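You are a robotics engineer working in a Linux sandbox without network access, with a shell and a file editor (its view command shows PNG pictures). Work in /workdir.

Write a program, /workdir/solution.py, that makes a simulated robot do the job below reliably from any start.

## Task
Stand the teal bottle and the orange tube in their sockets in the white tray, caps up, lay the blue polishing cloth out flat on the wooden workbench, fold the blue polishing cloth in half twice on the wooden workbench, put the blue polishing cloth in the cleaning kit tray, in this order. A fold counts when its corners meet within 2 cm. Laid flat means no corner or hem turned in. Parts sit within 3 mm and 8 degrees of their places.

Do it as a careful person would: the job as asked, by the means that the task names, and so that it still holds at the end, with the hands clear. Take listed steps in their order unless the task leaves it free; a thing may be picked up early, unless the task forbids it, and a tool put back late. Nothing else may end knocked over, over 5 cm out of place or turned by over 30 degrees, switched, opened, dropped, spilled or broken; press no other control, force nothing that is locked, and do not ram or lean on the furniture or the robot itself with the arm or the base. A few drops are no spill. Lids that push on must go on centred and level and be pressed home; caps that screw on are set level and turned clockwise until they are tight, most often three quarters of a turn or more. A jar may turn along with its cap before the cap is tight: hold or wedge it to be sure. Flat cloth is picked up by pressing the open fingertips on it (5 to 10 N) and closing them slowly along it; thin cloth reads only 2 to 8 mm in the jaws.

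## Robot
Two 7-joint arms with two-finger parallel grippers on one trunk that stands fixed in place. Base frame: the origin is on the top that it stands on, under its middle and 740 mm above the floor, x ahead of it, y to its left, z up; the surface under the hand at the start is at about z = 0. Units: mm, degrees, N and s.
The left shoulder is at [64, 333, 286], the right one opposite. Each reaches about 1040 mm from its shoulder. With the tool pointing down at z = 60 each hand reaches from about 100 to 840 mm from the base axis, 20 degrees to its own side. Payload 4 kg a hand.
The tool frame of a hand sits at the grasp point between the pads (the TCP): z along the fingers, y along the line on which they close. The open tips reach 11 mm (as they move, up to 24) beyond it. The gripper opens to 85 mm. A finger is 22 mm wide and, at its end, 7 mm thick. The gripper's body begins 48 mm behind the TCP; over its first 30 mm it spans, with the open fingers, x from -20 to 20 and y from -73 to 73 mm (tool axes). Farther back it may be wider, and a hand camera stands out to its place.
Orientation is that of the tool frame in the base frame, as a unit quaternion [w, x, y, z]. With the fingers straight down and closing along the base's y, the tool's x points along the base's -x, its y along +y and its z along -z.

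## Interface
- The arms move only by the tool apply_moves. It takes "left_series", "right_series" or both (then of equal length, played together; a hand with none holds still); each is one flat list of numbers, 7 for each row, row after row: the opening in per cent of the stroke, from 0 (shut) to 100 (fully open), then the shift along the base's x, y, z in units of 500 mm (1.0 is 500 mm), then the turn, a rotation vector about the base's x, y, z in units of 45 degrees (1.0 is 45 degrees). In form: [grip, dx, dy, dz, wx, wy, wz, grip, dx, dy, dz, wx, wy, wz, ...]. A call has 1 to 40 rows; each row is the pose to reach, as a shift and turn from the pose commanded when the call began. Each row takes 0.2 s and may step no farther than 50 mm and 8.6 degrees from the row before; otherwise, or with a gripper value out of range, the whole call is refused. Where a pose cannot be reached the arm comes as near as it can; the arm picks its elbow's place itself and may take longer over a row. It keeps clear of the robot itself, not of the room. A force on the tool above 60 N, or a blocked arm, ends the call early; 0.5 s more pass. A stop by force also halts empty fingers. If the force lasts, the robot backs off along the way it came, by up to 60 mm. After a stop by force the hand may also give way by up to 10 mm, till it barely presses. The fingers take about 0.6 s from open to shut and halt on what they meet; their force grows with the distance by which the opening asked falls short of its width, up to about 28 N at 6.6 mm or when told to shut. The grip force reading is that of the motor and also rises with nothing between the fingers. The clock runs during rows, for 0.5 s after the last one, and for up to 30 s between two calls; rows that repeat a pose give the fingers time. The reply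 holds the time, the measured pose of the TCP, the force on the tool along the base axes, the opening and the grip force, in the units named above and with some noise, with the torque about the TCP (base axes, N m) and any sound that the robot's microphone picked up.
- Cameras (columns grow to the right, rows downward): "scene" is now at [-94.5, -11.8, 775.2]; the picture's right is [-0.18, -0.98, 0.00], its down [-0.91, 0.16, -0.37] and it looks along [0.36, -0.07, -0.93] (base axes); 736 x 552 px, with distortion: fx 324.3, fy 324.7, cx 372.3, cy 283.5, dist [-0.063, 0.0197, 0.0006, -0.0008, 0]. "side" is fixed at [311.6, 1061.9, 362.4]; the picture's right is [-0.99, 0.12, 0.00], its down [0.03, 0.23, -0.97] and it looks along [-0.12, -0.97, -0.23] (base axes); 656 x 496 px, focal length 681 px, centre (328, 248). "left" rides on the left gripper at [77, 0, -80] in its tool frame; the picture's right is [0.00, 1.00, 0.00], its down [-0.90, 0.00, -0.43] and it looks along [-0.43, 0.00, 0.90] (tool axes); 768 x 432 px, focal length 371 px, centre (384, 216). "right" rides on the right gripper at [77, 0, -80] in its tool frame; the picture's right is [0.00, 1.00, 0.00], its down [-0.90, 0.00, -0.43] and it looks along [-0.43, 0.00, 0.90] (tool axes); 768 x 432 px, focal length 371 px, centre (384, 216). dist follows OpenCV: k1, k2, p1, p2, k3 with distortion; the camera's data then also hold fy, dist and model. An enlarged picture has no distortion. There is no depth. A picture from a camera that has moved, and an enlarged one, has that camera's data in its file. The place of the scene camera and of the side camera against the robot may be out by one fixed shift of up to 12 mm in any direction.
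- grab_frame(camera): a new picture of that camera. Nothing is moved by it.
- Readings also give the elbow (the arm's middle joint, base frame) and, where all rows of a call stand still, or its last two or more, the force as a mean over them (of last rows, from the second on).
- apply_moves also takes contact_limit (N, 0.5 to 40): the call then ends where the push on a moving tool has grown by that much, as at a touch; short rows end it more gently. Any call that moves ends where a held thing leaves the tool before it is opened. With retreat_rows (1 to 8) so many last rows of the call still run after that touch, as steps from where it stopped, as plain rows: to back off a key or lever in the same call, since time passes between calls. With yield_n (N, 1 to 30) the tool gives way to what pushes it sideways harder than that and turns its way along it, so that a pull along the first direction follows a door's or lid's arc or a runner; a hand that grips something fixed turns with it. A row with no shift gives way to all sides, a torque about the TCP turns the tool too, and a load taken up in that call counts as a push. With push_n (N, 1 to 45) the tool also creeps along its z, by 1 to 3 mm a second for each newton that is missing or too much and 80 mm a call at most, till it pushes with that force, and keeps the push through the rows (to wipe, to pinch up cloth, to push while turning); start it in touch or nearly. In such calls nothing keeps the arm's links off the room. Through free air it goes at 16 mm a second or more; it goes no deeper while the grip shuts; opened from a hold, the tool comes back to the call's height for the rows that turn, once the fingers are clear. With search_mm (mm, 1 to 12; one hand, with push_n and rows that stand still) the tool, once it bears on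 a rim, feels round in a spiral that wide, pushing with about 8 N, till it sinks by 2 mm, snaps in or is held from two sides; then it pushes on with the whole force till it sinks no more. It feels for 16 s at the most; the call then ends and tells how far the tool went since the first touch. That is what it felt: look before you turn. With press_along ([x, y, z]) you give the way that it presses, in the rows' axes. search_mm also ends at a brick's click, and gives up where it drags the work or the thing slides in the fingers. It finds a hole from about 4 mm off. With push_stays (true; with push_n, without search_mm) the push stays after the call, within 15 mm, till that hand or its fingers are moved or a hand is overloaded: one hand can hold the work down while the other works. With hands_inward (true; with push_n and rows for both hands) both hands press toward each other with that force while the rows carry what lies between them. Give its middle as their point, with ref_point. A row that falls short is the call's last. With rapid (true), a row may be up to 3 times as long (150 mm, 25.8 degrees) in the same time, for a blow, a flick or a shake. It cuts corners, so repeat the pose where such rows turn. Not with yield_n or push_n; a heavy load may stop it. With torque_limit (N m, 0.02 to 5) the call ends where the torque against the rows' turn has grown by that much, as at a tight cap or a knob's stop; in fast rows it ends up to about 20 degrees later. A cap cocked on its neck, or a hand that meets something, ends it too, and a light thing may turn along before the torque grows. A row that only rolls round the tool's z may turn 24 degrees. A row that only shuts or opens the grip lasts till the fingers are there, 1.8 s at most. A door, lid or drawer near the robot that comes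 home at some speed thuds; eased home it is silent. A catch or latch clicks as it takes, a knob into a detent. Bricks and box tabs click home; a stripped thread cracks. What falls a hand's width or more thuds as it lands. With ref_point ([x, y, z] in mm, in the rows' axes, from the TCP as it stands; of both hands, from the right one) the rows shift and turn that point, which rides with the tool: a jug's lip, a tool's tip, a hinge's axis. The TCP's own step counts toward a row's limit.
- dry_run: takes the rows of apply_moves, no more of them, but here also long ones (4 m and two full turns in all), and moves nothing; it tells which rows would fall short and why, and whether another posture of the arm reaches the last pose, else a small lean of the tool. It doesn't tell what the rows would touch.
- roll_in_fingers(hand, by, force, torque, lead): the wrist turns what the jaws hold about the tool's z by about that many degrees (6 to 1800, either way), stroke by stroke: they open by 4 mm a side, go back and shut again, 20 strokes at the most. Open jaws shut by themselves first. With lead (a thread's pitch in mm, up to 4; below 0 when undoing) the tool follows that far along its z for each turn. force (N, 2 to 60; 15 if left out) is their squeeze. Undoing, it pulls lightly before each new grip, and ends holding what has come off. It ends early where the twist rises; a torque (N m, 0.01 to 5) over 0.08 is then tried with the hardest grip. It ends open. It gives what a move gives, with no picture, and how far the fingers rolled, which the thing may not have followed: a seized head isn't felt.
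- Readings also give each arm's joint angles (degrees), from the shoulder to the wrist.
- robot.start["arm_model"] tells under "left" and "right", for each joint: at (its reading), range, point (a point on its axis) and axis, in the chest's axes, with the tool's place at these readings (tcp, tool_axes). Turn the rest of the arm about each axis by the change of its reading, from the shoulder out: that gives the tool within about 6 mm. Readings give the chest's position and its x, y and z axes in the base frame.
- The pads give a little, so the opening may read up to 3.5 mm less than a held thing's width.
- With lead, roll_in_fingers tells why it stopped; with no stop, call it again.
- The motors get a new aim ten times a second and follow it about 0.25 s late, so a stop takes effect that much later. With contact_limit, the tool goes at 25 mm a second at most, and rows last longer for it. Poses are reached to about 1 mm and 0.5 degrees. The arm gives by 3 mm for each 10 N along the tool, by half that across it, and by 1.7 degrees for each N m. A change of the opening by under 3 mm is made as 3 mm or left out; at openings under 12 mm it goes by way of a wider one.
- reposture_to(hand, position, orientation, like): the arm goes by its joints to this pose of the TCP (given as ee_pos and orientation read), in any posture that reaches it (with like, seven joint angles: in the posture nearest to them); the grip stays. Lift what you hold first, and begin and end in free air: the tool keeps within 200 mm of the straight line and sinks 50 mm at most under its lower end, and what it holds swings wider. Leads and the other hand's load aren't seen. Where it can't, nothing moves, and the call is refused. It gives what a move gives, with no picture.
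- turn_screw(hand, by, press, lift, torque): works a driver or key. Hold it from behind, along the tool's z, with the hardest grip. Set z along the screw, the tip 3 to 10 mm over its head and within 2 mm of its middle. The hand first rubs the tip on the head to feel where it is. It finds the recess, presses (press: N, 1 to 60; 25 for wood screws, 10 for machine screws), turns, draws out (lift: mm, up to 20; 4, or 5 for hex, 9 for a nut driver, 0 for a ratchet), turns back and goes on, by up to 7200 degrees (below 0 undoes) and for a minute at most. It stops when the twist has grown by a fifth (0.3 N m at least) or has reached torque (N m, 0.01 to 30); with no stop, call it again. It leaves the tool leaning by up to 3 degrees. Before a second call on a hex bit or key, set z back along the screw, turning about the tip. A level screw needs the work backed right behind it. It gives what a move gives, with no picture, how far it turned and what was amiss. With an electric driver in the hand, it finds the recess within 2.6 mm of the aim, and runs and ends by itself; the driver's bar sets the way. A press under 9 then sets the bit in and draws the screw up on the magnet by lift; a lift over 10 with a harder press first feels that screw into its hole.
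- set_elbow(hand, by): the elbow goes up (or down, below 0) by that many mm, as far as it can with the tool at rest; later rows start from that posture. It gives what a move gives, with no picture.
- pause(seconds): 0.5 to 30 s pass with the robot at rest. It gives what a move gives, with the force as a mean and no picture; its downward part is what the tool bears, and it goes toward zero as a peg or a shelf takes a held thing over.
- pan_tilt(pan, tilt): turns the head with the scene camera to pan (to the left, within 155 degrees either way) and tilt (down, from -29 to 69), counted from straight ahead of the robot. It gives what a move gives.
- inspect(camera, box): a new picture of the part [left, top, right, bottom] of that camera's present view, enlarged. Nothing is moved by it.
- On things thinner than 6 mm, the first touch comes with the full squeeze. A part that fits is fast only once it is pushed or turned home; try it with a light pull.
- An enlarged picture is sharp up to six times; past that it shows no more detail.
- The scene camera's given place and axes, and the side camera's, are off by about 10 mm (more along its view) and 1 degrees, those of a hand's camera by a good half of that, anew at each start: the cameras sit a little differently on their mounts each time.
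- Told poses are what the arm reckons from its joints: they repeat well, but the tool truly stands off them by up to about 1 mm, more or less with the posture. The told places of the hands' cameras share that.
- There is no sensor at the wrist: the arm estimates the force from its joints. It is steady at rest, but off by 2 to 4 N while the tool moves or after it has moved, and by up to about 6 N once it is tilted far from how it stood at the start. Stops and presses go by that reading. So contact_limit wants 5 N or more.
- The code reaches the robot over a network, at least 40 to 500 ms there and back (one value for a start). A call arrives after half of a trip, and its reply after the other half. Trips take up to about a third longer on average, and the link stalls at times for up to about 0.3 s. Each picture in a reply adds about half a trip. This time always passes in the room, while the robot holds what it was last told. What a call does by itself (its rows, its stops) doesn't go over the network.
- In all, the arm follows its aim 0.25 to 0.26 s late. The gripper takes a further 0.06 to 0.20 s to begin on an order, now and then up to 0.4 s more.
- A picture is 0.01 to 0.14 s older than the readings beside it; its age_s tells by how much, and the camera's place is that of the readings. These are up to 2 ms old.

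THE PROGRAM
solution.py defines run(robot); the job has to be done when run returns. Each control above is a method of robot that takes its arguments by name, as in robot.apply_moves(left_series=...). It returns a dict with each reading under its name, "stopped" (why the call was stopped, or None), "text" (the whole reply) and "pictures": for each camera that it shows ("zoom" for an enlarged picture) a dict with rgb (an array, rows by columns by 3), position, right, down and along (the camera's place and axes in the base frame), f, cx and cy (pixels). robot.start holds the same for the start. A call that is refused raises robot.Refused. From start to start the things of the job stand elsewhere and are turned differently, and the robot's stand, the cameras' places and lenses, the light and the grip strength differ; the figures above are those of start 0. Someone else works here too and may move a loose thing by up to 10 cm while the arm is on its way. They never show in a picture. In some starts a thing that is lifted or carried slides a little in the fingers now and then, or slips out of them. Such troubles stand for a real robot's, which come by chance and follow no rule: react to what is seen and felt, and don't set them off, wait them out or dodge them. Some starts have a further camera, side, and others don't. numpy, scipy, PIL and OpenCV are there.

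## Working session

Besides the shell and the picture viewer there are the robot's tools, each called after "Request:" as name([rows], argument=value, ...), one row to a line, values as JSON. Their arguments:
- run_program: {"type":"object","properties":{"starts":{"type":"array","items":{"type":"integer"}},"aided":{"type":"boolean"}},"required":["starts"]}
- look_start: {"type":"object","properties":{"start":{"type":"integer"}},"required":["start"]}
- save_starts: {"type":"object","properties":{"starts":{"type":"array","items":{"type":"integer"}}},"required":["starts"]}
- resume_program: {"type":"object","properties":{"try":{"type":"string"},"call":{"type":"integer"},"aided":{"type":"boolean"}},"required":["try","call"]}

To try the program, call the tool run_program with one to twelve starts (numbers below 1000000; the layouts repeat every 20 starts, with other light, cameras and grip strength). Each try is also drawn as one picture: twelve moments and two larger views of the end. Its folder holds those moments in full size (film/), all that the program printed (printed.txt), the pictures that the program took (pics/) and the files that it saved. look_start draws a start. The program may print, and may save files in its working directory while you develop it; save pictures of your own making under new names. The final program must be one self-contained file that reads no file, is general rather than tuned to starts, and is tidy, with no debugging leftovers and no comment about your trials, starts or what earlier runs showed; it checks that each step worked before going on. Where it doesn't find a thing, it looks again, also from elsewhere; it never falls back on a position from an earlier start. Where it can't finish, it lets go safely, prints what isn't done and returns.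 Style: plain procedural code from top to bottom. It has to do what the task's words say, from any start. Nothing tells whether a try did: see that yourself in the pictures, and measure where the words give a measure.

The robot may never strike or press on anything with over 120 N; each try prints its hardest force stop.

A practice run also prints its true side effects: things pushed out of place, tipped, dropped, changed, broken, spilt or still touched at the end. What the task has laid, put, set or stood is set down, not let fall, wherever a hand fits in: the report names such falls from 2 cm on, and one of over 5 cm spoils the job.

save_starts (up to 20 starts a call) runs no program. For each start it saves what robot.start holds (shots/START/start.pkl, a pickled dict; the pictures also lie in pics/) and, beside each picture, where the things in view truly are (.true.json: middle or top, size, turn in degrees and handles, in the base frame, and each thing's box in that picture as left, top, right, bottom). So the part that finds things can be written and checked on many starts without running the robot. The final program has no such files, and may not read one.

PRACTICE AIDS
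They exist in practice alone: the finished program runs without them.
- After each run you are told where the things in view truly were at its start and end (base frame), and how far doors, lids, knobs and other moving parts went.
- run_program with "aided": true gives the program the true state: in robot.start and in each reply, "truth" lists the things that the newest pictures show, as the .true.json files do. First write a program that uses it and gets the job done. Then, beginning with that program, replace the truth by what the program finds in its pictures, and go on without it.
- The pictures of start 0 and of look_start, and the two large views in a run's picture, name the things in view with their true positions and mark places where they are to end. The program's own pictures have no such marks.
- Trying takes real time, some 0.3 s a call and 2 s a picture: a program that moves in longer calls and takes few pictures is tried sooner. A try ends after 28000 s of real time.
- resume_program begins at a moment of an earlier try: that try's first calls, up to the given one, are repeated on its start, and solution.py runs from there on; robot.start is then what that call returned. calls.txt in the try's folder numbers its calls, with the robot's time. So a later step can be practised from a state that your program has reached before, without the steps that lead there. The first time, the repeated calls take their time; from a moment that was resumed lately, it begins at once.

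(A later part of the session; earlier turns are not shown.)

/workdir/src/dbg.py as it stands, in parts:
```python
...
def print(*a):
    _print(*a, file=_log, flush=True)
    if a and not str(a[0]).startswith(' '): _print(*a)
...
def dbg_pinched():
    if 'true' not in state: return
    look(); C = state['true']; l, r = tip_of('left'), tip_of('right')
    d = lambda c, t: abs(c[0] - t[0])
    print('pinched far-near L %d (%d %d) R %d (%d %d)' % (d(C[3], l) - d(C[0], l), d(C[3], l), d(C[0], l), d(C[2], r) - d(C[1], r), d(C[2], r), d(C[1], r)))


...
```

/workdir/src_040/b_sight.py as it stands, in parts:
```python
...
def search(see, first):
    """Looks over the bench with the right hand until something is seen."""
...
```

```bash
cd /workdir; for r in 040 041; do for d in runs/${r}_start*; do echo "$(basename $d) $(grep -h '^V \|^pinched\|^half L\|^held\|^chewed\|^quarters' $d/log.txt | sed 's/far-near//; s/ at .*//; s/ t[0-9]*$//' | head -9 | tr '\n' '|' | cut -c1-330)"; done; done; diff src_040/d_cloth.py src/d_cloth.py | head -60
```

```text
040_start24 V parts|
040_start41 V {'slant': 45}|pinched  L -2 (125 127) R 1 (128 127)|half L -6 -8 1 R 1 -2 0|held [3.4, 1.9]|quarters x -1 0 1 0 y 2 0 -6 2 z 17 1 1 15 = 8 / 18|held [7.2]|
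040_start42 V {'slant': 45, 'hands': ('right', 'left'), 'centre': 36}|pinched  L -4 (121 126) R 0 (105 106)|half L 1 -1 0 R 16 -1 4|held [3.2, 2.7]|quarters x 19 0 23 20 y 11 0 5 10 z 14 1 1 2 = 23 / 25|
040_start43 V {'hands': ('right', 'left'), 'centre': 36, 'dwell': 10, 'rt': 8}|pinched  L -3 (124 128) R 0 (125 125)|half L 1 -14 0 R -4 -11 0|held [4.0, 6.0]|chewed [4.0, 3.2]|quarters x 6 0 -2 7 y 0 0 -12 -7 z 15 1 1 8 = 14 / 20|
040_start45 V {'slant': 45, 'centre': 70}|pinched  L 5 (125 119) R -1 (127 128)|half L 3 -10 1 R -1 -9 0|held [2.8, 10.0]|chewed [2.8, 10.0]|chewed [2.8, 2.4]|quarters x 4 0 0 6 y 5 0 -11 1 z 14 1 1 3 = 16 / 21|held [6.8]|
040_start46 V {'slant': 55, 'hands': ('right', 'left'), 'centre': 28}|pinched  L -5 (121 127) R -1 (125 127)|half L -1 -10 1 R -2 -4 0|held [3.6, 6.5]|chewed [3.6, 2.9]|quarters x -2 0 -1 0 y -5 0 -7 -2 z 16 1 1 11 = 7 / 15|held [6.0, 3.1]|
040_start48 V {'slant': 55, 'centre': 36}|pinched  L 1 (124 123) R -3 (122 126)|half L -1 -9 1 R 10 0 0|held [6.9, 5.3]|chewed [4.0, 5.3]|quarters x 14 0 11 10 y 1 0 1 7 z 18 1 1 10 = 14 / 22|held [10.6]|chewed [10.6]|chewed [9.6]|
040_start49 V {'slant': 45, 'dwell': 10, 'hands': ('right', 'left'), 'centre': 36, 'rt': 5}|pinched  L -5 (122 127) R -6 (122 128)|half L -7 -11 1 R -5 -6 0|held [3.2, 4.4]|quarters x -3 0 -2 -4 y -8 0 -8 -7 z 14 1 1 11 = 8 / 15|
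040_start52 V {'slant': 55, 'centre': 60, 'D': 45}|pinched  L -9 (120 129) R -2 (124 127)|half L -3 -9 1 R -4 -7 0|held [2.4, 3.5]|quarters x 10 0 -2 6 y -6 0 -7 -10 z 16 1 1 7 = 12 / 19|held [10.3]|chewed [8.8]|chewed [4.4]|
040_start55 V parts|
040_start56 V {'slant': 45, 'dwell': 10, 'rt': -15}|pinched  L 1 (126 124) R -4 (123 128)|half L -6 -11 1 R -4 -8 7|held [4.8, 8.4]|chewed [4.8, 8.4]|chewed [4.8, 8.8]|chewed [4.8, 8.4]|quarters x 10 0 -2 7 y 1 0 -9 1 z 17 1 5 15 = 15 / 19|held [3.2]|
040_start57 V {'slant': 45, 'hands': ('right', 'left'), 'centre': 36}|pinched  L -5 (122 128) R 11 (123 111)|half L 0 -7 0 R 24 -6 0|held [11.1, 4.8]|chewed [10.7, 4.8]|chewed [11.1, 4.8]|chewed [11.1, 4.8]|quarters x 13 0 26 23 y 12 0 5 13 z 11 1 1 8 = 26 / 27|
041_start24 V parts|
041_start41 V {'spread': 50}|pinched  L 0 (127 127) R 6 (133 126)|half L -2 -10 1 R 0 -4 0|held [4.6, 4.2]|quarters x 3 0 0 1 y -14 0 -8 -13 z 17 1 1 11 = 14 / 21|held [6.5, 7.2]|
041_start42 V {}|pinched  L -3 (123 126) R -5 (123 128)|half L -7 -11 1 R -3 -10 0|held [3.2, 10.5]|chewed [3.2, 10.8]|chewed [3.2, 10.8]|chewed [3.2, 2.4]|quarters x 8 0 -3 0 y 9 0 -9 5 z 16 1 1 4 = 21 / 25|held [6.8, 11.6]|
041_start43 V {'w1': 32, 'spread': 50}|pinched  L 0 (127 127) R 0 (128 128)|half L 3 -17 0 R -1 -13 0|held [11.2, 12.8]|chewed [10.8, 12.4]|chewed [10.8, 12.0]|chewed [10.8, 6.4]|quarters x 6 0 0 13 y -35 0 -15 -28 z 5 1 1 11 = 35 / 35|held [6.8, 6.0]|
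041_start45 V {'w': 54}|pinched  L -3 (124 127) R -2 (127 129)|half L -5 -12 1 R -2 -5 0|held [2.8, 4.0]|quarters x 6 0 -3 5 y -13 0 -8 -14 z 18 1 1 4 = 14 / 22|held [11.2, 6.8]|
041_start46 V {'w1': 32, 'w': 70, 'spread': 56}|pinched  L -9 (123 132) R -5 (124 129)|half L -2 -9 1 R -4 -8 0|held [2.9, 4.8]|quarters x -7 0 0 -10 y -8 0 -7 -11 z 14 1 1 6 = 14 / 16|held [11.3, 6.0]|
041_start48 V {'rim': 2, 'lt': 30}|pinched  L -3 (125 128) R -4 (124 128)|half L -4 -10 1 R -5 -6 7|held [2.3, 3.6]|quarters x 8 0 -2 9 y -10 0 -7 -3 z 12 1 1 4 = 12 / 16|held [4.3, 10.6]|
041_start49 V {'w1': 32, 'push': 14, 'spread': 50}|pinched  L -7 (123 131) R -5 (126 131)|half L -6 -9 1 R -5 -8 0|held [3.6, 8.8]|chewed [3.6, 2.8]|quarters x -7 0 -5 -6 y 50 0 -11 -26 z 4 1 1 12 = 76 / 76|
041_start52 V {'w1': 32, 'lt': 30}|pinched  L -5 (126 132) R 0 (128 128)|half L -4 -8 1 R -1 -6 0|held [6.4, 3.3]|chewed [5.9, 3.3]|chewed [4.8, 3.3]|quarters x 1 0 -1 -4 y -35 0 -7 -34 z 11 1 1 9 = 35 / 36|held [6.8, 12.3]|
041_start55 V parts|
041_start56 V {'w': 54, 'rim': 4, 'spread': 44}|pinched  L 0 (126 126) R -4 (124 129)|half L -1 -11 1 R 0 -8 0|held [3.2, 10.4]|chewed [3.2, 2.4]|quarters x 16 0 -1 8 y 3 0 -9 -4 z 17 1 1 15 = 20 / 26|held [4.1, 6.0]|
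041_start57 V {'spread': 50, 'back': -52}|pinched  L -6 (121 127) R -5 (123 129)|half L -6 -11 1 R -4 -10 5|held [2.3, 3.6]|quarters x -6 0 -1 -4 y -20 0 -12 -18 z 18 1 2 3 = 20 / 26|held [6.3, 6.7]|
251c251
<     more = (68 - V['w1']) / 2
---
>     more = 12
304,334c304,335
<     """Takes all layers at the far hem, carries the cloth hanging and lays it in the tray by drawing it forward."""
<     far_left, _, _, far_right = quadrilateral(outline)
<     along = unit(far_left - far_right)
<     lead, way = toward(heading(along) - 90), toward(heading(state["tray"]["axis"]) - 90)
<     corner = outermost(outline, far_right, lead, -along)
<     hands, depth = V['hands'], V['D']
<     asides = {"right": V['centre'], "left": max(V['centre'] + 92, (far_left - corner) @ along - 26)}
<     edges, first, last = {}, {}, {}
<     for hand in hands:
<         edge = corner + asides[hand] * along
<         beside = outline[(np.abs((outline - edge) @ along) < 14) & ((outline - edge) @ lead > -40)]
<         edges[hand] = edge + lead * (np.percentile(beside @ lead, 80) - edge @ lead)
<         lean = {"right": 2, "left": 6}[hand] * (len(hands) - 1)
<         first[hand], last[hand] = (attitude(heading(v) - SIDE[hand] * 90 * (1 if len(hands) > 1 else -1), lean) for v in (lead, way))
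< 
<     def lift(hand, back, z, tilt=0):
<         return tip_leg(hand, at(edges[hand] - back * lead, z), tipped(first[hand], lead, tilt), 0)
< 
<     def hold(hand, short, z, tilt):
<         tip = compartment() + (52 - short) * way + (asides[hand] - 70) * state["tray"]["axis"]
<         return tip_leg(hand, at(tip, z), tipped(last[hand], way, tilt), 0)
< 
<     carry = {hand: [lift(hand, depth + 10, 50, 8), lift(hand, depth + 60, 115, 20), lift(hand, depth + 90, 158, 25),
<                     hold(hand, V['back'], 158, 25)] for hand in hands}
<     path = ((V['back'], 124, 25), (75, 92, 22), (35, 55, 14), (10, 26, 5), (0, FLOOR + V['z'], V['rt']))
<     lay = {hand: [hold(hand, *point) for point in path] for hand in hands}
<     swing({hand: lift(hand, depth / 2, 120)[:2] + (depth + 10,) for hand in hands},
<           {hand: [lift(hand, depth / 2, 0)] + carry[hand] + lay[hand] for hand in hands})
<     nip(outline, edges, -lead, dict.fromkeys(hands, depth), first, 10, V['roll'], 8.5)
<     dbg_report('  nipped') #DBG
<     travel(carry, 140.0)
---
>     """Pinches up all layers along the last crease, carries the cloth hanging and lays it in the tray."""
>     far_left, near_left, _, _ = quadrilateral(outline)
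>     out = unit(far_left - near_left)
>     lead, way = toward(heading(out) + 90), state["tray"]["axis"]
>     far, near = outermost(outline, far_left, lead, out), outermost(outline, near_left, lead, -out)
>     apart, width = max(98.0, (far - near) @ out - 48), V['w']
>     spots, first, last = {}, {}, {}
>     for hand in HANDS:
>         spot = (far + near) / 2 - SIDE[hand] * apart / 2 * out
>         beside = outline[(np.abs((outline - spot) @ out) < 14) & ((outline - spot) @ lead > -40)]
>         spots[hand] = spot + lead * (np.median(beside @ lead) - spot @ lead - width / 2 - V['rim'])
>         first[hand], last[hand] = (attitude(heading(v) - 180 + SIDE[hand] * 90, 4) for v in (lead, way))
>     tail = CLOTH / 2 - width - V['rim'] + 5
> 
>     def lift(hand, back, z, tilt):
>         return tip_leg(hand, at(spots[hand] - back * lead, z), tipped(first[hand], lead, tilt), 0)
> 
>     def hold(hand, along, z, tilt):
>         tip = compartment() + (tail - 75 + along) * way + SIDE[hand] * apart / 2 * toward(heading(way) + 90)
>         return tip_leg(hand, at(tip, FLOOR + z), tipped(last[hand], way, tilt), 0)
> 
>     tilt = V['lt']
>     carry = {hand: [lift(hand, 8, 35, 6), lift(hand, 45, tail + 10, tilt), lift(hand, 70, tail + 55, tilt),
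```

```bash
cd /workdir; ls t/; grep -n "^V = " -A2 t/r4.py t/r5.py; ls runs/040_start41; grep -n "^V = " -A2 runs/040_start41/*.py; cat t/f1tab.py; python3 t/f1tab.py 040; python3 t/f1tab.py 041;  python3 t/f1tab.py 039
```

```text
b10.py
b11.py
b12.py
b13.py
b14.py
b15.py
b16.py
b17.py
b9.py
c1.py
c2.py
c3.py
c4.py
c5.py
c6.py
chain.py
col.py
common.py
f1tab.py
fake.py
fake2.py
fake3.py
fake4.py
fake5.py
fake6.py
fake7.py
fake8.py
flare.py
h13.py
h14.py
h8.py
k1.py
k1a.py
k1b.py
k1c.py
k1d.py
k1e.py
k2.py
lib.py
nipv.py
one.py
ov.py
ov2.py
p1.py
p2.py
par.py
plan.py
plan0.py
r1.py
r2.py
r3.py
r4.py
r5.py
r9.py
s1.py
s10.py
s11.py
s12.py
s13.py
s14.py
s15.py
s16.py
s17.py
s2.py
s3.py
s4.py
s5.py
s6.py
s7.py
s8.py
s9.py
side.py
sim.py
v1.py
v2.py
v3.py
v4.py
v5.py
t/r4.py:2:V = dict(twist={'left': -28, 'right': 6}, slant=30, dwell=3, tilt=-25, side=22, short=4, depth=40, rounds=3, skip=('opened', 'laid', 'half held'), cap=290,
t/r4.py-3-         w1=44, i1=14, hands=('right',), centre=50, D=41, roll=3, back=115, z=6, rt=0)
t/r4.py-4-B = ('right', 'left')
--
t/r5.py:2:V = dict(twist={'left': -28, 'right': 6}, slant=48, dwell=3, tilt=-25, side=22, short=4, depth=40, rounds=3, skip=('opened', 'laid', 'half held', 'nipped'), cap=290,
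t/r5.py-3-         w1=36, i1=15, w=62, rim=8, lt=22, back=-66, rt=3, push=11, spread=0)
t/r5.py-4-B = ('right', 'left')
calls.txt
film
film.png
log.txt
pics
printed.txt
solution.py
1337:V = dict(twist={'left': -28, 'right': 6}, slant=30, dwell=3, tilt=-25, side=22, short=4, depth=40, rounds=3, skip=('opened', 'laid', 'half held'), cap=290,
1338-         w1=44, i1=14, hands=('right',), centre=50, D=41, roll=3, back=115, z=6, rt=0)
1339-B = ('right', 'left')
import sys,glob,re,numpy as np
for d in sorted(sum((glob.glob(f'/workdir/runs/{r}_start*') for r in sys.argv[1:]),[])):
    L=open(d+'/log.txt').read().splitlines()
    i=[n for n,l in enumerate(L) if l.startswith('pinched far')]
    if not i: continue
    i=i[0]; T=[np.array(eval(l[8:l.index(' open')]),float) for l in L[:i] if 'TRUTH' in l][-2:]
    tr=[l for l in L[:i] if re.match(r'  t\d+ l p',l)][-2:]
    def P(l): return [np.array(x.split(),float) for x in re.findall(r'p\[([^\]]*)\]',l)]
    t=[int(re.match(r'  t(\d+)',l)[1]) for l in tr]; g=re.findall(r'g([\d.]+)',tr[1]); F=re.findall(r'F\[([^\]]*)\]',tr[1])
    l,r=P(tr[0]); C=T[0][:,:2]; out=''
    for p,a,b,s in ((l,0,3,-1),(r,1,2,1)):
        u=(C[b]-C[a])/np.linalg.norm(C[b]-C[a]); n=s*np.array([-u[1],u[0]])
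        out+=' | near %.0f far %.0f in %.0f drag %s'%((p[:2]-C[a])@u,(C[b]-p[:2])@u,(p[:2]-C[a])@n,np.round([T[1][a,0]-C[a,0],C[b,0]-T[1][b,0]]).astype(int))
    half=[x for x in L[i:] if x.startswith('half L')]
    print(d[-11:],out,'dt',t[1]-t[0],g,half[0][4:half[0].index('at')] if half else '')
040_start41  | near 144 far 132 in 12 drag [16  6] | near 142 far 146 in 11 drag [16 16] dt 3 ['1.9', '1.9']  L -6 -8 1 R 1 -2 0 
040_start42  | near 145 far 128 in 11 drag [18  5] | near 144 far 138 in 14 drag [39 31] dt 8 ['2.4', '1.9']  L 1 -1 0 R 16 -1 4 
040_start43  | near 145 far 134 in 14 drag [16  9] | near 142 far 137 in 9 drag [18  9] dt 8 ['2.4', '2.8']  L 1 -14 0 R -4 -11 0 
040_start45  | near 146 far 137 in 14 drag [25 13] | near 144 far 142 in 10 drag [17 13] dt 4 ['2.4', '2.0']  L 3 -10 1 R -1 -9 0 
040_start46  | near 148 far 126 in 13 drag [20  4] | near 145 far 140 in 7 drag [18 14] dt 4 ['2.4', '1.9']  L -1 -10 1 R -2 -4 0 
040_start48  | near 146 far 128 in 14 drag [21  4] | near 144 far 141 in 7 drag [19 17] dt 4 ['2.3', '3.6']  L -1 -9 1 R 10 0 0 
040_start49  | near 147 far 125 in 14 drag [18  3] | near 145 far 140 in 8 drag [18 16] dt 4 ['2.0', '2.0']  L -7 -11 1 R -5 -6 0 
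040_start52  | near 150 far 124 in 16 drag [18  5] | near 144 far 141 in 11 drag [18 14] dt 8 ['6.8', '2.4']  L -3 -9 1 R -4 -7 0 
040_start56  | near 144 far 129 in 11 drag [17  2] | near 142 far 140 in 14 drag [15 14] dt 4 ['2.0', '2.0']  L -6 -11 1 R -4 -8 7 
040_start57  | near 148 far 127 in 15 drag [18  5] | near 145 far 139 in 10 drag [34 14] dt 9 ['7.6', '2.7']  L 0 -7 0 R 24 -6 0 
041_start41  | near 143 far 135 in 13 drag [15  7] | near 142 far 147 in 12 drag [16 13] dt 9 ['4.6', '4.6']  L -2 -10 1 R 0 -4 0 
041_start42  | near 145 far 127 in 13 drag [16  4] | near 144 far 141 in 15 drag [18 14] dt 4 ['1.9', '1.9']  L -7 -11 1 R -3 -10 0 
041_start43  | near 144 far 133 in 12 drag [15  6] | near 143 far 140 in 15 drag [16  9] dt 3 ['2.0', '2.0']  L 3 -17 0 R -1 -13 0 
041_start45  | near 146 far 128 in 14 drag [17  4] | near 144 far 143 in 9 drag [16 13] dt 3 ['1.6', '2.0']  L -5 -12 1 R -2 -5 0 
041_start46  | near 149 far 127 in 14 drag [14  5] | near 143 far 137 in 15 drag [16 10] dt 8 ['2.9', '1.9']  L -2 -9 1 R -4 -8 0 
041_start48  | near 148 far 128 in 16 drag [17  4] | near 143 far 140 in 13 drag [17 13] dt 3 ['2.0', '2.0']  L -4 -10 1 R -5 -6 7 
041_start49  | near 146 far 125 in 14 drag [14  1] | near 145 far 138 in 15 drag [15 10] dt 8 ['2.4', '2.0']  L -6 -9 1 R -5 -8 0 
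041_start52  | near 149 far 128 in 18 drag [16  1] | near 145 far 141 in 9 drag [17 11] dt 8 ['3.3', '2.0']  L -4 -8 1 R -1 -6 0 
041_start56  | near 143 far 132 in 13 drag [16  4] | near 142 far 142 in 15 drag [15 14] dt 3 ['2.0', '2.0']  L -1 -11 1 R 0 -8 0 
041_start57  | near 148 far 123 in 15 drag [17  2] | near 144 far 140 in 11 drag [17 12] dt 5 ['2.1', '2.1']  L -6 -11 1 R -4 -10 5 
039_start41  | near 145 far 132 in 9 drag [16  8] | near 143 far 143 in 11 drag [17 15] dt 3 ['1.9', '1.9']  L -6 -12 1 R 1 -4 0 
039_start42  | near 145 far 133 in 12 drag [18  9] | near 145 far 140 in 11 drag [18 12] dt 5 ['1.9', '1.9']  L 2 -15 0 R -1 -13 0 
039_start43  | near 145 far 132 in 14 drag [16  9] | near 143 far 141 in 9 drag [16 10] dt 9 ['8.0', '2.0']  L -2 -10 1 R 0 -8 0 
039_start45  | near 145 far 130 in 14 drag [18  5] | near 144 far 139 in 10 drag [19 16] dt 8 ['2.4', '2.8']  L 2 -18 0 R -9 -15 0 
039_start46  | near 148 far 127 in 12 drag [23 10] | near 147 far 134 in 10 drag [20  5] dt 8 ['1.9', '1.9']  L -2 -14 1 R -1 -11 0 
039_start48  | near 148 far 132 in 13 drag [21  8] | near 145 far 139 in 9 drag [20 17] dt 8 ['2.0', '4.3']  L 3 -15 0 R -3 -11 2 
039_start49  | near 145 far 132 in 14 drag [18  7] | near 144 far 138 in 13 drag [17 13] dt 3 ['2.0', '2.0']  L 2 -14 0 R -4 -12 0 
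039_start50  | near 147 far 123 in 14 drag [17  1] | near 144 far 138 in 12 drag [43 13] dt 4 ['2.0', '2.0']  L -5 -2 1 R 20 -2 0 
039_start51  | near 149 far 131 in 16 drag [21 11] | near 144 far 137 in 8 drag [17 12] dt 3 ['1.9', '1.9']  L 2 -18 0 R -4 -12 0 
039_start52  | near 143 far 131 in 13 drag [17  8] | near 145 far 136 in 12 drag [21 13] dt 8 ['6.8', '3.3']  L 2 -12 -6 R -7 -10 0 
039_start56  | near 142 far 132 in 14 drag [17  5] | near 144 far 144 in 10 drag [18 15] dt 3 ['2.0', '2.0']  L 2 -13 0 R 1 -10 0 
039_start57  | near 147 far 128 in 15 drag [22  8] | near 144 far 137 in 11 drag [17 12] dt 8 ['2.3', '2.7']  L 4 -14 0 R 3 -11 5 
```

```bash
cd /workdir; cat t/ov2.py; for k in 43 49 52 42 56 41; do echo $k $(ls runs/041_start$k/pics | grep right.png | tr '\n' ' '); done; for k in 43 49 52; do echo == $k; grep -v "elbow\|reposture\|PART" runs/041_start$k/log.txt | sed -n '/^half L/,/^quarters/p' | cut -c1-150; done
```

```text
import sys
exec(open('/workdir/t/lib.py').read())
# usage: ov2.py cx cy half step cols run:pic ...
cx,cy,half,step,cols=map(float,sys.argv[1:6]); ims=[]
for a in sys.argv[6:]:
    d,n=a.split(':'); d='/workdir/runs/'+d; F=run_dir(d)
    for m in n.split(','):
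        f=[x for x in F if x.endswith('/%03d_right.png'%int(m))][0]
        rgb,_=overhead(load(f),(cx,cy),half,2,step); im=np.ascontiguousarray((np.clip(rgb[::-1,::-1]*1.25,0,1)*255).astype(np.uint8))
        cv2.putText(im,a.split(':')[0][-2:]+':'+m,(4,16),0,0.55,(255,255,255),1); ims.append(im)
show(ims,int(cols))
43 000_right.png 017_right.png 020_right.png 023_right.png 046_right.png 048_right.png 052_right.png 063_right.png 067_right.png 090_right.png 096_right.png 100_right.png 107_right.png 109_right.png 115_right.png
49 000_right.png 016_right.png 019_right.png 040_right.png 042_right.png 047_right.png 057_right.png 062_right.png 082_right.png
52 000_right.png 016_right.png 018_right.png 037_right.png 039_right.png 044_right.png 055_right.png 060_right.png 081_right.png 086_right.png 090_right.png 101_right.png 103_right.png 109_right.png
42 000_right.png 017_right.png 020_right.png 040_right.png 042_right.png 047_right.png 059_right.png 064_right.png 085_right.png 090_right.png 094_right.png 100_right.png 102_right.png 108_right.png
56 000_right.png 017_right.png 019_right.png 040_right.png 042_right.png 046_right.png 057_right.png 062_right.png 082_right.png 087_right.png 091_right.png 100_right.png 102_right.png 108_right.png
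41 000_right.png 015_right.png 018_right.png 037_right.png 041_right.png 045_right.png 054_right.png 058_right.png 076_right.png 083_right.png 087_right.png 094_right.png 096_right.png 102_right.png
== 43
half L 3 -17 0 R -1 -13 0 at 476 199 478 -92
  apart 95
  t110 r p[455 -23 170] g85.2 F[-2  1  0] el512 l p[341 290 151] g85.2 F[0 2 0] el416 
  t112 r p[460 182  81] g48.4 F[-2 -1  1] el415 l p[361 174  80] g49.2 F[ 1  1 -2] el392 
  TRUTH [[476, 199, 1], [478, -92, 1], [477, -105, 1], [479, 182, 1]] open 0.51 top 16.0
  unmoved 0.000
  t114 r p[461 182  30] g48.4 F[-1 -1  2] el390 l p[360 174  30] g49.2 F[1 2 2] el348 
  t118 r p[460 162  25] g11.2 F[0 2 9] el397 l p[363 153  26] g12.8 F[ 0  3 10] el342 
held [11.2, 12.8]
  t125 r p[460 161  26] g10.8 F[-1  0  4] el395 l p[362 152  27] g12.4 F[3 0 4] el343 
chewed [10.8, 12.4]
  t128 r p[460 160  26] g10.8 F[-2  0  4] el396 l p[361 152  27] g12.0 F[3 0 3] el345 
chewed [10.8, 12.0]
  t140 r p[460 161  25] g10.8 F[-2  0  6] el398 l p[362 152  26] g6.4 F[2 1 4] el345 
chewed [10.8, 6.4]
  t144 l p[362 -76  39] g2.8 F[2 1 0] el396 r p[461 -84  44] g10.0 F[-8  3 23] el271 
  t146 l p[360 -75  39] g23.6 F[ 1 -1 -1] el396 r p[461 -83  45] g24.0 F[-4  2  3] el277 
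  SHORT right 15 1 [-18.  68. -78. 104.  66.  58. -80.] head pan, tilt: [-8.2, 64.4]
  t150 l p[361 -72  83] g0.0 F[ 0  2 -2] el503 r p[460 -74  70] g0.0 F[-1  0  0] el450 
  t152 l p[361 -51  88] g0.0 F[ 1  0 -1] el525 r p[462 -54  90] g0.0 F[-1  0  3] el478 
  t154 r p[463 -31  28] g0.0 F[-1  2 -1] el442 l p[366 -28  28] g0.0 F[1 0 1] el500 
  t157 r p[463 -71  19] g80.8 F[-1  1  0] el445 l p[367 -69  19] g80.8 F[1 3 1] el484 
  t159 r p[462 -92  79] g0.0 F[-1  0  1] el481 l p[364 -89  78] g0.0 F[2 1 0] el510 
  t162 r p[ 462 -107   78] g0.0 F[-2  0  0] el458 
  t166 l p[350 238 150] g85.2 F[ 1  0 -1] el513 r p[ 459 -104  170] g85.2 F[-2  2  1] el503 
  t169 r p[ 411 -170  283] g85.2 F[-2  1  0] el385 l p[330 370 180] g85.2 F[1 2 0] el485 
  TRUTH [[479, -124, 5], [473, -89, 1], [473, -104, 1], [486, -117, 11]] open 0.29 top 18.0
shape [159. 152. 166. 152.] 11 wall 742
quarters x 6 0 0 13 y -35 0 -15 -28 z 5 1 1 11 = 35 / 35 t169
== 49
half L -6 -9 1 R -5 -8 0 at 479 186 480 -107
  apart 99
  t107 r p[459 -39 170] g85.2 F[0 1 2] el472 l p[332 277 150] g85.2 F[-1  2  0] el428 
  t109 r p[458 168  81] g48.4 F[-1  0  1] el398 l p[354 161  81] g49.2 F[0 1 0] el409 
  TRUTH [[479, 186, 1], [480, -107, 1], [475, -115, 1], [473, 177, 2]] open 0.49 top 15.0
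  unmoved 0.005
  t110 r p[457 166  30] g48.4 F[0 1 1] el374 l p[355 162  30] g49.2 F[-1  0  0] el365 
  t114 r p[456 147  26] g3.6 F[-2  2  9] el377 l p[358 140  26] g8.8 F[ 0  3 10] el360 
held [3.6, 8.8]
  t121 l p[356 140  26] g2.8 F[0 2 3] el364 
chewed [3.6, 2.8]
  t125 l p[359 -85  40] g2.8 F[2 1 0] el398 r p[463 -92  29] g3.2 F[-3  0  3] el187 
  t126 l p[358 -85  40] g24.0 F[0 1 0] el398 r p[463 -91  30] g24.0 F[1 1 5] el188 
  t129 l p[359 -81  84] g0.0 F[ 1  2 -1] el492 r p[463 -82  80] g1.6 F[-1  0  1] el426 
  t130 l p[358 -62  89] g0.0 F[-1  2  0] el515 r p[463 -62  89] g1.6 F[-1  1  0] el461 
  t131 r p[464 -36  29] g1.6 F[-1  1  5] el424 l p[363 -38  27] g0.0 F[0 2 0] el490 
  t134 r p[465 -79  19] g80.4 F[-1  3  2] el426 l p[365 -78  19] g80.0 F[-1  1  0] el474 
  t136 r p[465 -99  79] g0.0 F[-2  3  1] el466 l p[ 363 -101   79] g0.0 F[-1  1  1] el499 
  t138 r p[ 465 -113   78] g0.0 F[-1  0  0] el429 
  t142 l p[339 229 150] g85.2 F[0 0 1] el506 r p[ 463 -111  170] g85.2 F[-1  0  0] el486 
  t145 r p[ 411 -178  283] g85.2 F[0 1 1] el366 l p[331 370 180] g85.2 F[-1  0  1] el469 
  TRUTH [[470, -82, 4], [477, -132, 1], [472, -143, 1], [471, -158, 12]] open 0.28 top 25.0
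shape [168. 148. 150. 148.] 13 wall 744
quarters x -7 0 -5 -6 y 50 0 -11 -26 z 4 1 1 12 = 76 / 76 t144
== 52
half L -4 -8 1 R -1 -6 0 at 480 189 478 -103
  apart 100
  t104 r p[459 -37 170] g85.1 F[0 1 0] el476 l p[334 279 150] g85.1 F[0 0 0] el408 
  t106 r p[461 168  82] g48.4 F[-1  0  0] el400 l p[356 164  81] g49.3 F[ 0  1 -1] el388 
  TRUTH [[480, 189, 1], [478, -103, 1], [477, -109, 1], [476, 181, 2]] open 0.5 top 9.0
  unmoved 0.004
  t108 r p[461 168  30] g48.4 F[ 2 -2  0] el375 l p[356 163  30] g49.3 F[ 1  1 -1] el341 
  t111 r p[460 149  26] g6.4 F[-1  2  9] el378 l p[359 140  27] g3.3 F[ 0 -1  7] el337 
held [6.4, 3.3]
  t117 r p[460 147  26] g5.9 F[-2 -2  4] el380 
chewed [5.9, 3.3]
  t120 r p[460 148  26] g4.8 F[-1  0  5] el380 
chewed [4.8, 3.3]
  t124 l p[359 -83  37] g3.3 F[5 4 1] el397 r p[463 -89  31] g4.0 F[-4 -1 -2] el195 
  t126 l p[358 -82  37] g24.0 F[ 2  2 -1] el396 r p[464 -89  31] g23.5 F[-1 -2  0] el195 
  t129 l p[359 -78  83] g0.0 F[ 0  2 -2] el493 r p[464 -81  80] g0.0 F[ 0 -1  0] el433 
  t130 l p[360 -60  88] g0.0 F[ 0  0 -2] el514 r p[464 -60  89] g0.0 F[-1 -2  0] el466 
  t131 r p[466 -36  28] g0.0 F[-1 -2  2] el427 l p[363 -35  28] g0.0 F[ 0 -1  1] el488 
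  t133 r p[466 -77  20] g80.7 F[-2 -1  1] el430 l p[366 -77  20] g80.7 F[ 1 -1  0] el474 
  t135 r p[466 -98  79] g0.0 F[1 0 0] el471 l p[364 -97  79] g0.0 F[-1 -1 -1] el499 
  t137 r p[ 466 -112   78] g0.0 F[ 0 -2 -1] el435 
  t141 l p[342 231 151] g84.7 F[ 0  1 -2] el519 r p[ 464 -109  170] g85.1 F[ 1 -1  0] el488 
  t143 r p[ 413 -176  284] g85.1 F[-1 -3 -2] el372 l p[330 370 179] g84.7 F[ 2 -1 -3] el490 
  TRUTH [[478, -132, 11], [477, -97, 1], [476, -104, 1], [473, -131, 9]] open 0.28 top 21.0
shape [160. 151. 154. 142.] 6 wall 746
quarters x 1 0 -1 -4 y -35 0 -7 -34 z 11 1 1 9 = 35 / 36 t143
```

```bash
cd /workdir; cat > t/f2tab.py <<'E'
import sys,glob,re,numpy as np
def P(l): return dict(zip(re.findall(r' ([lr]) p\[',l),[np.array(x.split(),float) for x in re.findall(r'p\[([^\]]*)\]',l)]))
for d in sorted(sum((glob.glob(f'/workdir/runs/{r}_start*') for r in sys.argv[1:]),[])):
    L=open(d+'/log.txt').read().splitlines()
    i=[n for n,l in enumerate(L) if l.startswith('half L')]; j=[n for n,l in enumerate(L) if l.startswith('quarters')]
    if not i or not j: continue
    S=L[i[0]:j[0]]
    T=[np.array(eval(l[8:l.index(' open')]),float) for l in S if 'TRUTH' in l]
    h=[n for n,l in enumerate(S) if l.startswith('held')][0]
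    nip=P(S[h-1])['r']; ch=[l[l.index('['):] for l in S if l.startswith('held') or l.startswith('chewed')]
    tr=[l for l in S[h:] if re.match(r'  t\d+ ',l)]
    k=[n for n,l in enumerate(tr) if re.search(r'g2[34]\.',l)][0]
    lay=P(tr[k-1])['r']; g=re.findall(r' r p\[[^\]]*\] g([\d.]+) F\[([^\]]*)\]',tr[k-1])[0]
    st=[re.findall(r' r p\[[^\]]*\] g([\d.]+) F\[([^\]]*)\]',l) for l in tr[k:]]; st=[s[0] for s in st if s]
    o=[n for n,s in enumerate(st) if float(s[0])>75][0]
    a,b=T[0],T[-1]
    print(d[-11:],'hem-nip %3d %3d'%(a[0,1]-nip[1],a[3,1]-nip[1]),'lay-end %3d z%d'%(lay[1]-a[2,1],lay[2]),g,'top-lay %3d %3d'%(b[0,1]-lay[1],b[3,1]-lay[1]),'bottom moved %3d %3d'%(b[1,1]-a[1,1],b[2,1]-a[2,1]),'pin',st[o-1][1].split()[2],st[o][1].split()[2],'res',(b[[0,2,3],1]-b[1,1]).astype(int),ch[0],len(ch)-1)
E
python3 t/f2tab.py 040 041
```

```text
040_start41 hem-nip  34  26 lay-end  20 z29 ('3.0', '-2 -2  0') top-lay -26 -26 bottom moved -10 -14 pin 1 0 res [ 2 -6  2] [3.4, 1.9] 0
040_start42 hem-nip  33  32 lay-end  24 z28 ('3.2', '-1  1 -2') top-lay -33 -34 bottom moved -21 -15 pin 2 1 res [11  5 10] [3.2, 2.7] 0
040_start43 hem-nip  38  24 lay-end  20 z42 ('2.4', '-7 -1 24') top-lay  -6 -13 bottom moved   3   2 pin 2 4 res [  0 -12  -7] [4.0, 6.0] 1
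040_start45 hem-nip  37  27 lay-end  19 z28 ('2.8', '2 2 0') top-lay  -9 -13 bottom moved  -4  -6 pin 0 2 res [  5 -11   1] [2.8, 10.0] 2
040_start46 hem-nip  36  26 lay-end  19 z30 ('2.9', ' 0  0 -1') top-lay -26 -23 bottom moved  -6  -9 pin 2 1 res [-5 -7 -2] [3.6, 6.5] 1
040_start48 hem-nip  37  28 lay-end  20 z33 ('2.6', ' 2  3 -1') top-lay -21 -15 bottom moved  -2  -1 pin 0 3 res [1 1 7] [6.9, 5.3] 1
040_start49 hem-nip  39  28 lay-end  20 z30 ('2.8', '-4  2  4') top-lay -31 -30 bottom moved  -9 -11 pin 3 2 res [-8 -8 -7] [3.2, 4.4] 0
040_start52 hem-nip  40  31 lay-end  21 z28 ('2.4', '-6 -1 -2') top-lay -30 -34 bottom moved -10 -10 pin -2 1 res [ -6  -7 -10] [2.4, 3.5] 0
040_start56 hem-nip  38  27 lay-end  23 z28 ('4.1', ' 0 -3  0') top-lay -26 -26 bottom moved -12 -13 pin 1 2 res [ 1 -9  1] [4.8, 8.4] 3
040_start57 hem-nip  39  32 lay-end  24 z32 ('10.5', ' 1  1 -1') top-lay -15 -14 bottom moved  -9   2 pin 0 -1 res [12  5 13] [11.1, 4.8] 3
041_start41 hem-nip  34  24 lay-end  20 z29 ('4.2', ' 0 -3  0') top-lay -35 -34 bottom moved  -5  -9 pin 1 0 res [-14  -8 -13] [4.6, 4.2] 0
041_start42 hem-nip  37  26 lay-end  25 z30 ('2.7', '-2  1 -1') top-lay  -7 -11 bottom moved  -1   0 pin 1 0 res [ 9 -9  5] [3.2, 10.5] 3
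041_start43 hem-nip  37  20 lay-end  21 z44 ('10.0', '-8  3 23') top-lay -40 -33 bottom moved   3   1 pin -1 0 res [-35 -15 -28] [11.2, 12.8] 3
041_start45 hem-nip  38  26 lay-end  20 z29 ('2.8', '1 2 0') top-lay -36 -37 bottom moved  -8 -11 pin 1 0 res [-13  -8 -14] [2.8, 4.0] 0
041_start46 hem-nip  38  29 lay-end  24 z30 ('2.9', '-1  1 -2') top-lay -15 -18 bottom moved   9  10 pin 1 1 res [ -8  -7 -11] [2.9, 4.8] 0
041_start48 hem-nip  39  29 lay-end  23 z29 ('2.3', ' 1  5 -2') top-lay -28 -21 bottom moved  -1  -2 pin 0 1 res [-10  -7  -3] [2.3, 3.6] 0
041_start49 hem-nip  39  30 lay-end  23 z29 ('3.2', '-3  0  3') top-lay  10 -66 bottom moved -25 -28 pin 5 2 res [ 50 -11 -26] [3.6, 8.8] 1
041_start52 hem-nip  40  32 lay-end  20 z31 ('4.0', '-4 -1 -2') top-lay -43 -42 bottom moved   6   5 pin 2 1 res [-35  -7 -34] [6.4, 3.3] 2
041_start56 hem-nip  38  27 lay-end  24 z29 ('2.8', ' 2 -3  0') top-lay -12 -19 bottom moved   1   0 pin 2 1 res [ 3 -9 -4] [3.2, 10.4] 1
041_start57 hem-nip  39  28 lay-end  24 z29 ('2.3', '-2  1  0') top-lay -35 -33 bottom moved  -1  -3 pin 1 1 res [-20 -12 -18] [2.3, 3.6] 0
```

```bash
cd /workdir; python3 t/ov2.py 420 -50 125 0.8 4 041_start43:90 041_start49:82 041_start52:81 041_start42:85 041_start56:82 041_start41:76 041_start57:79 041_start45:80
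```

```text
(no output)
```

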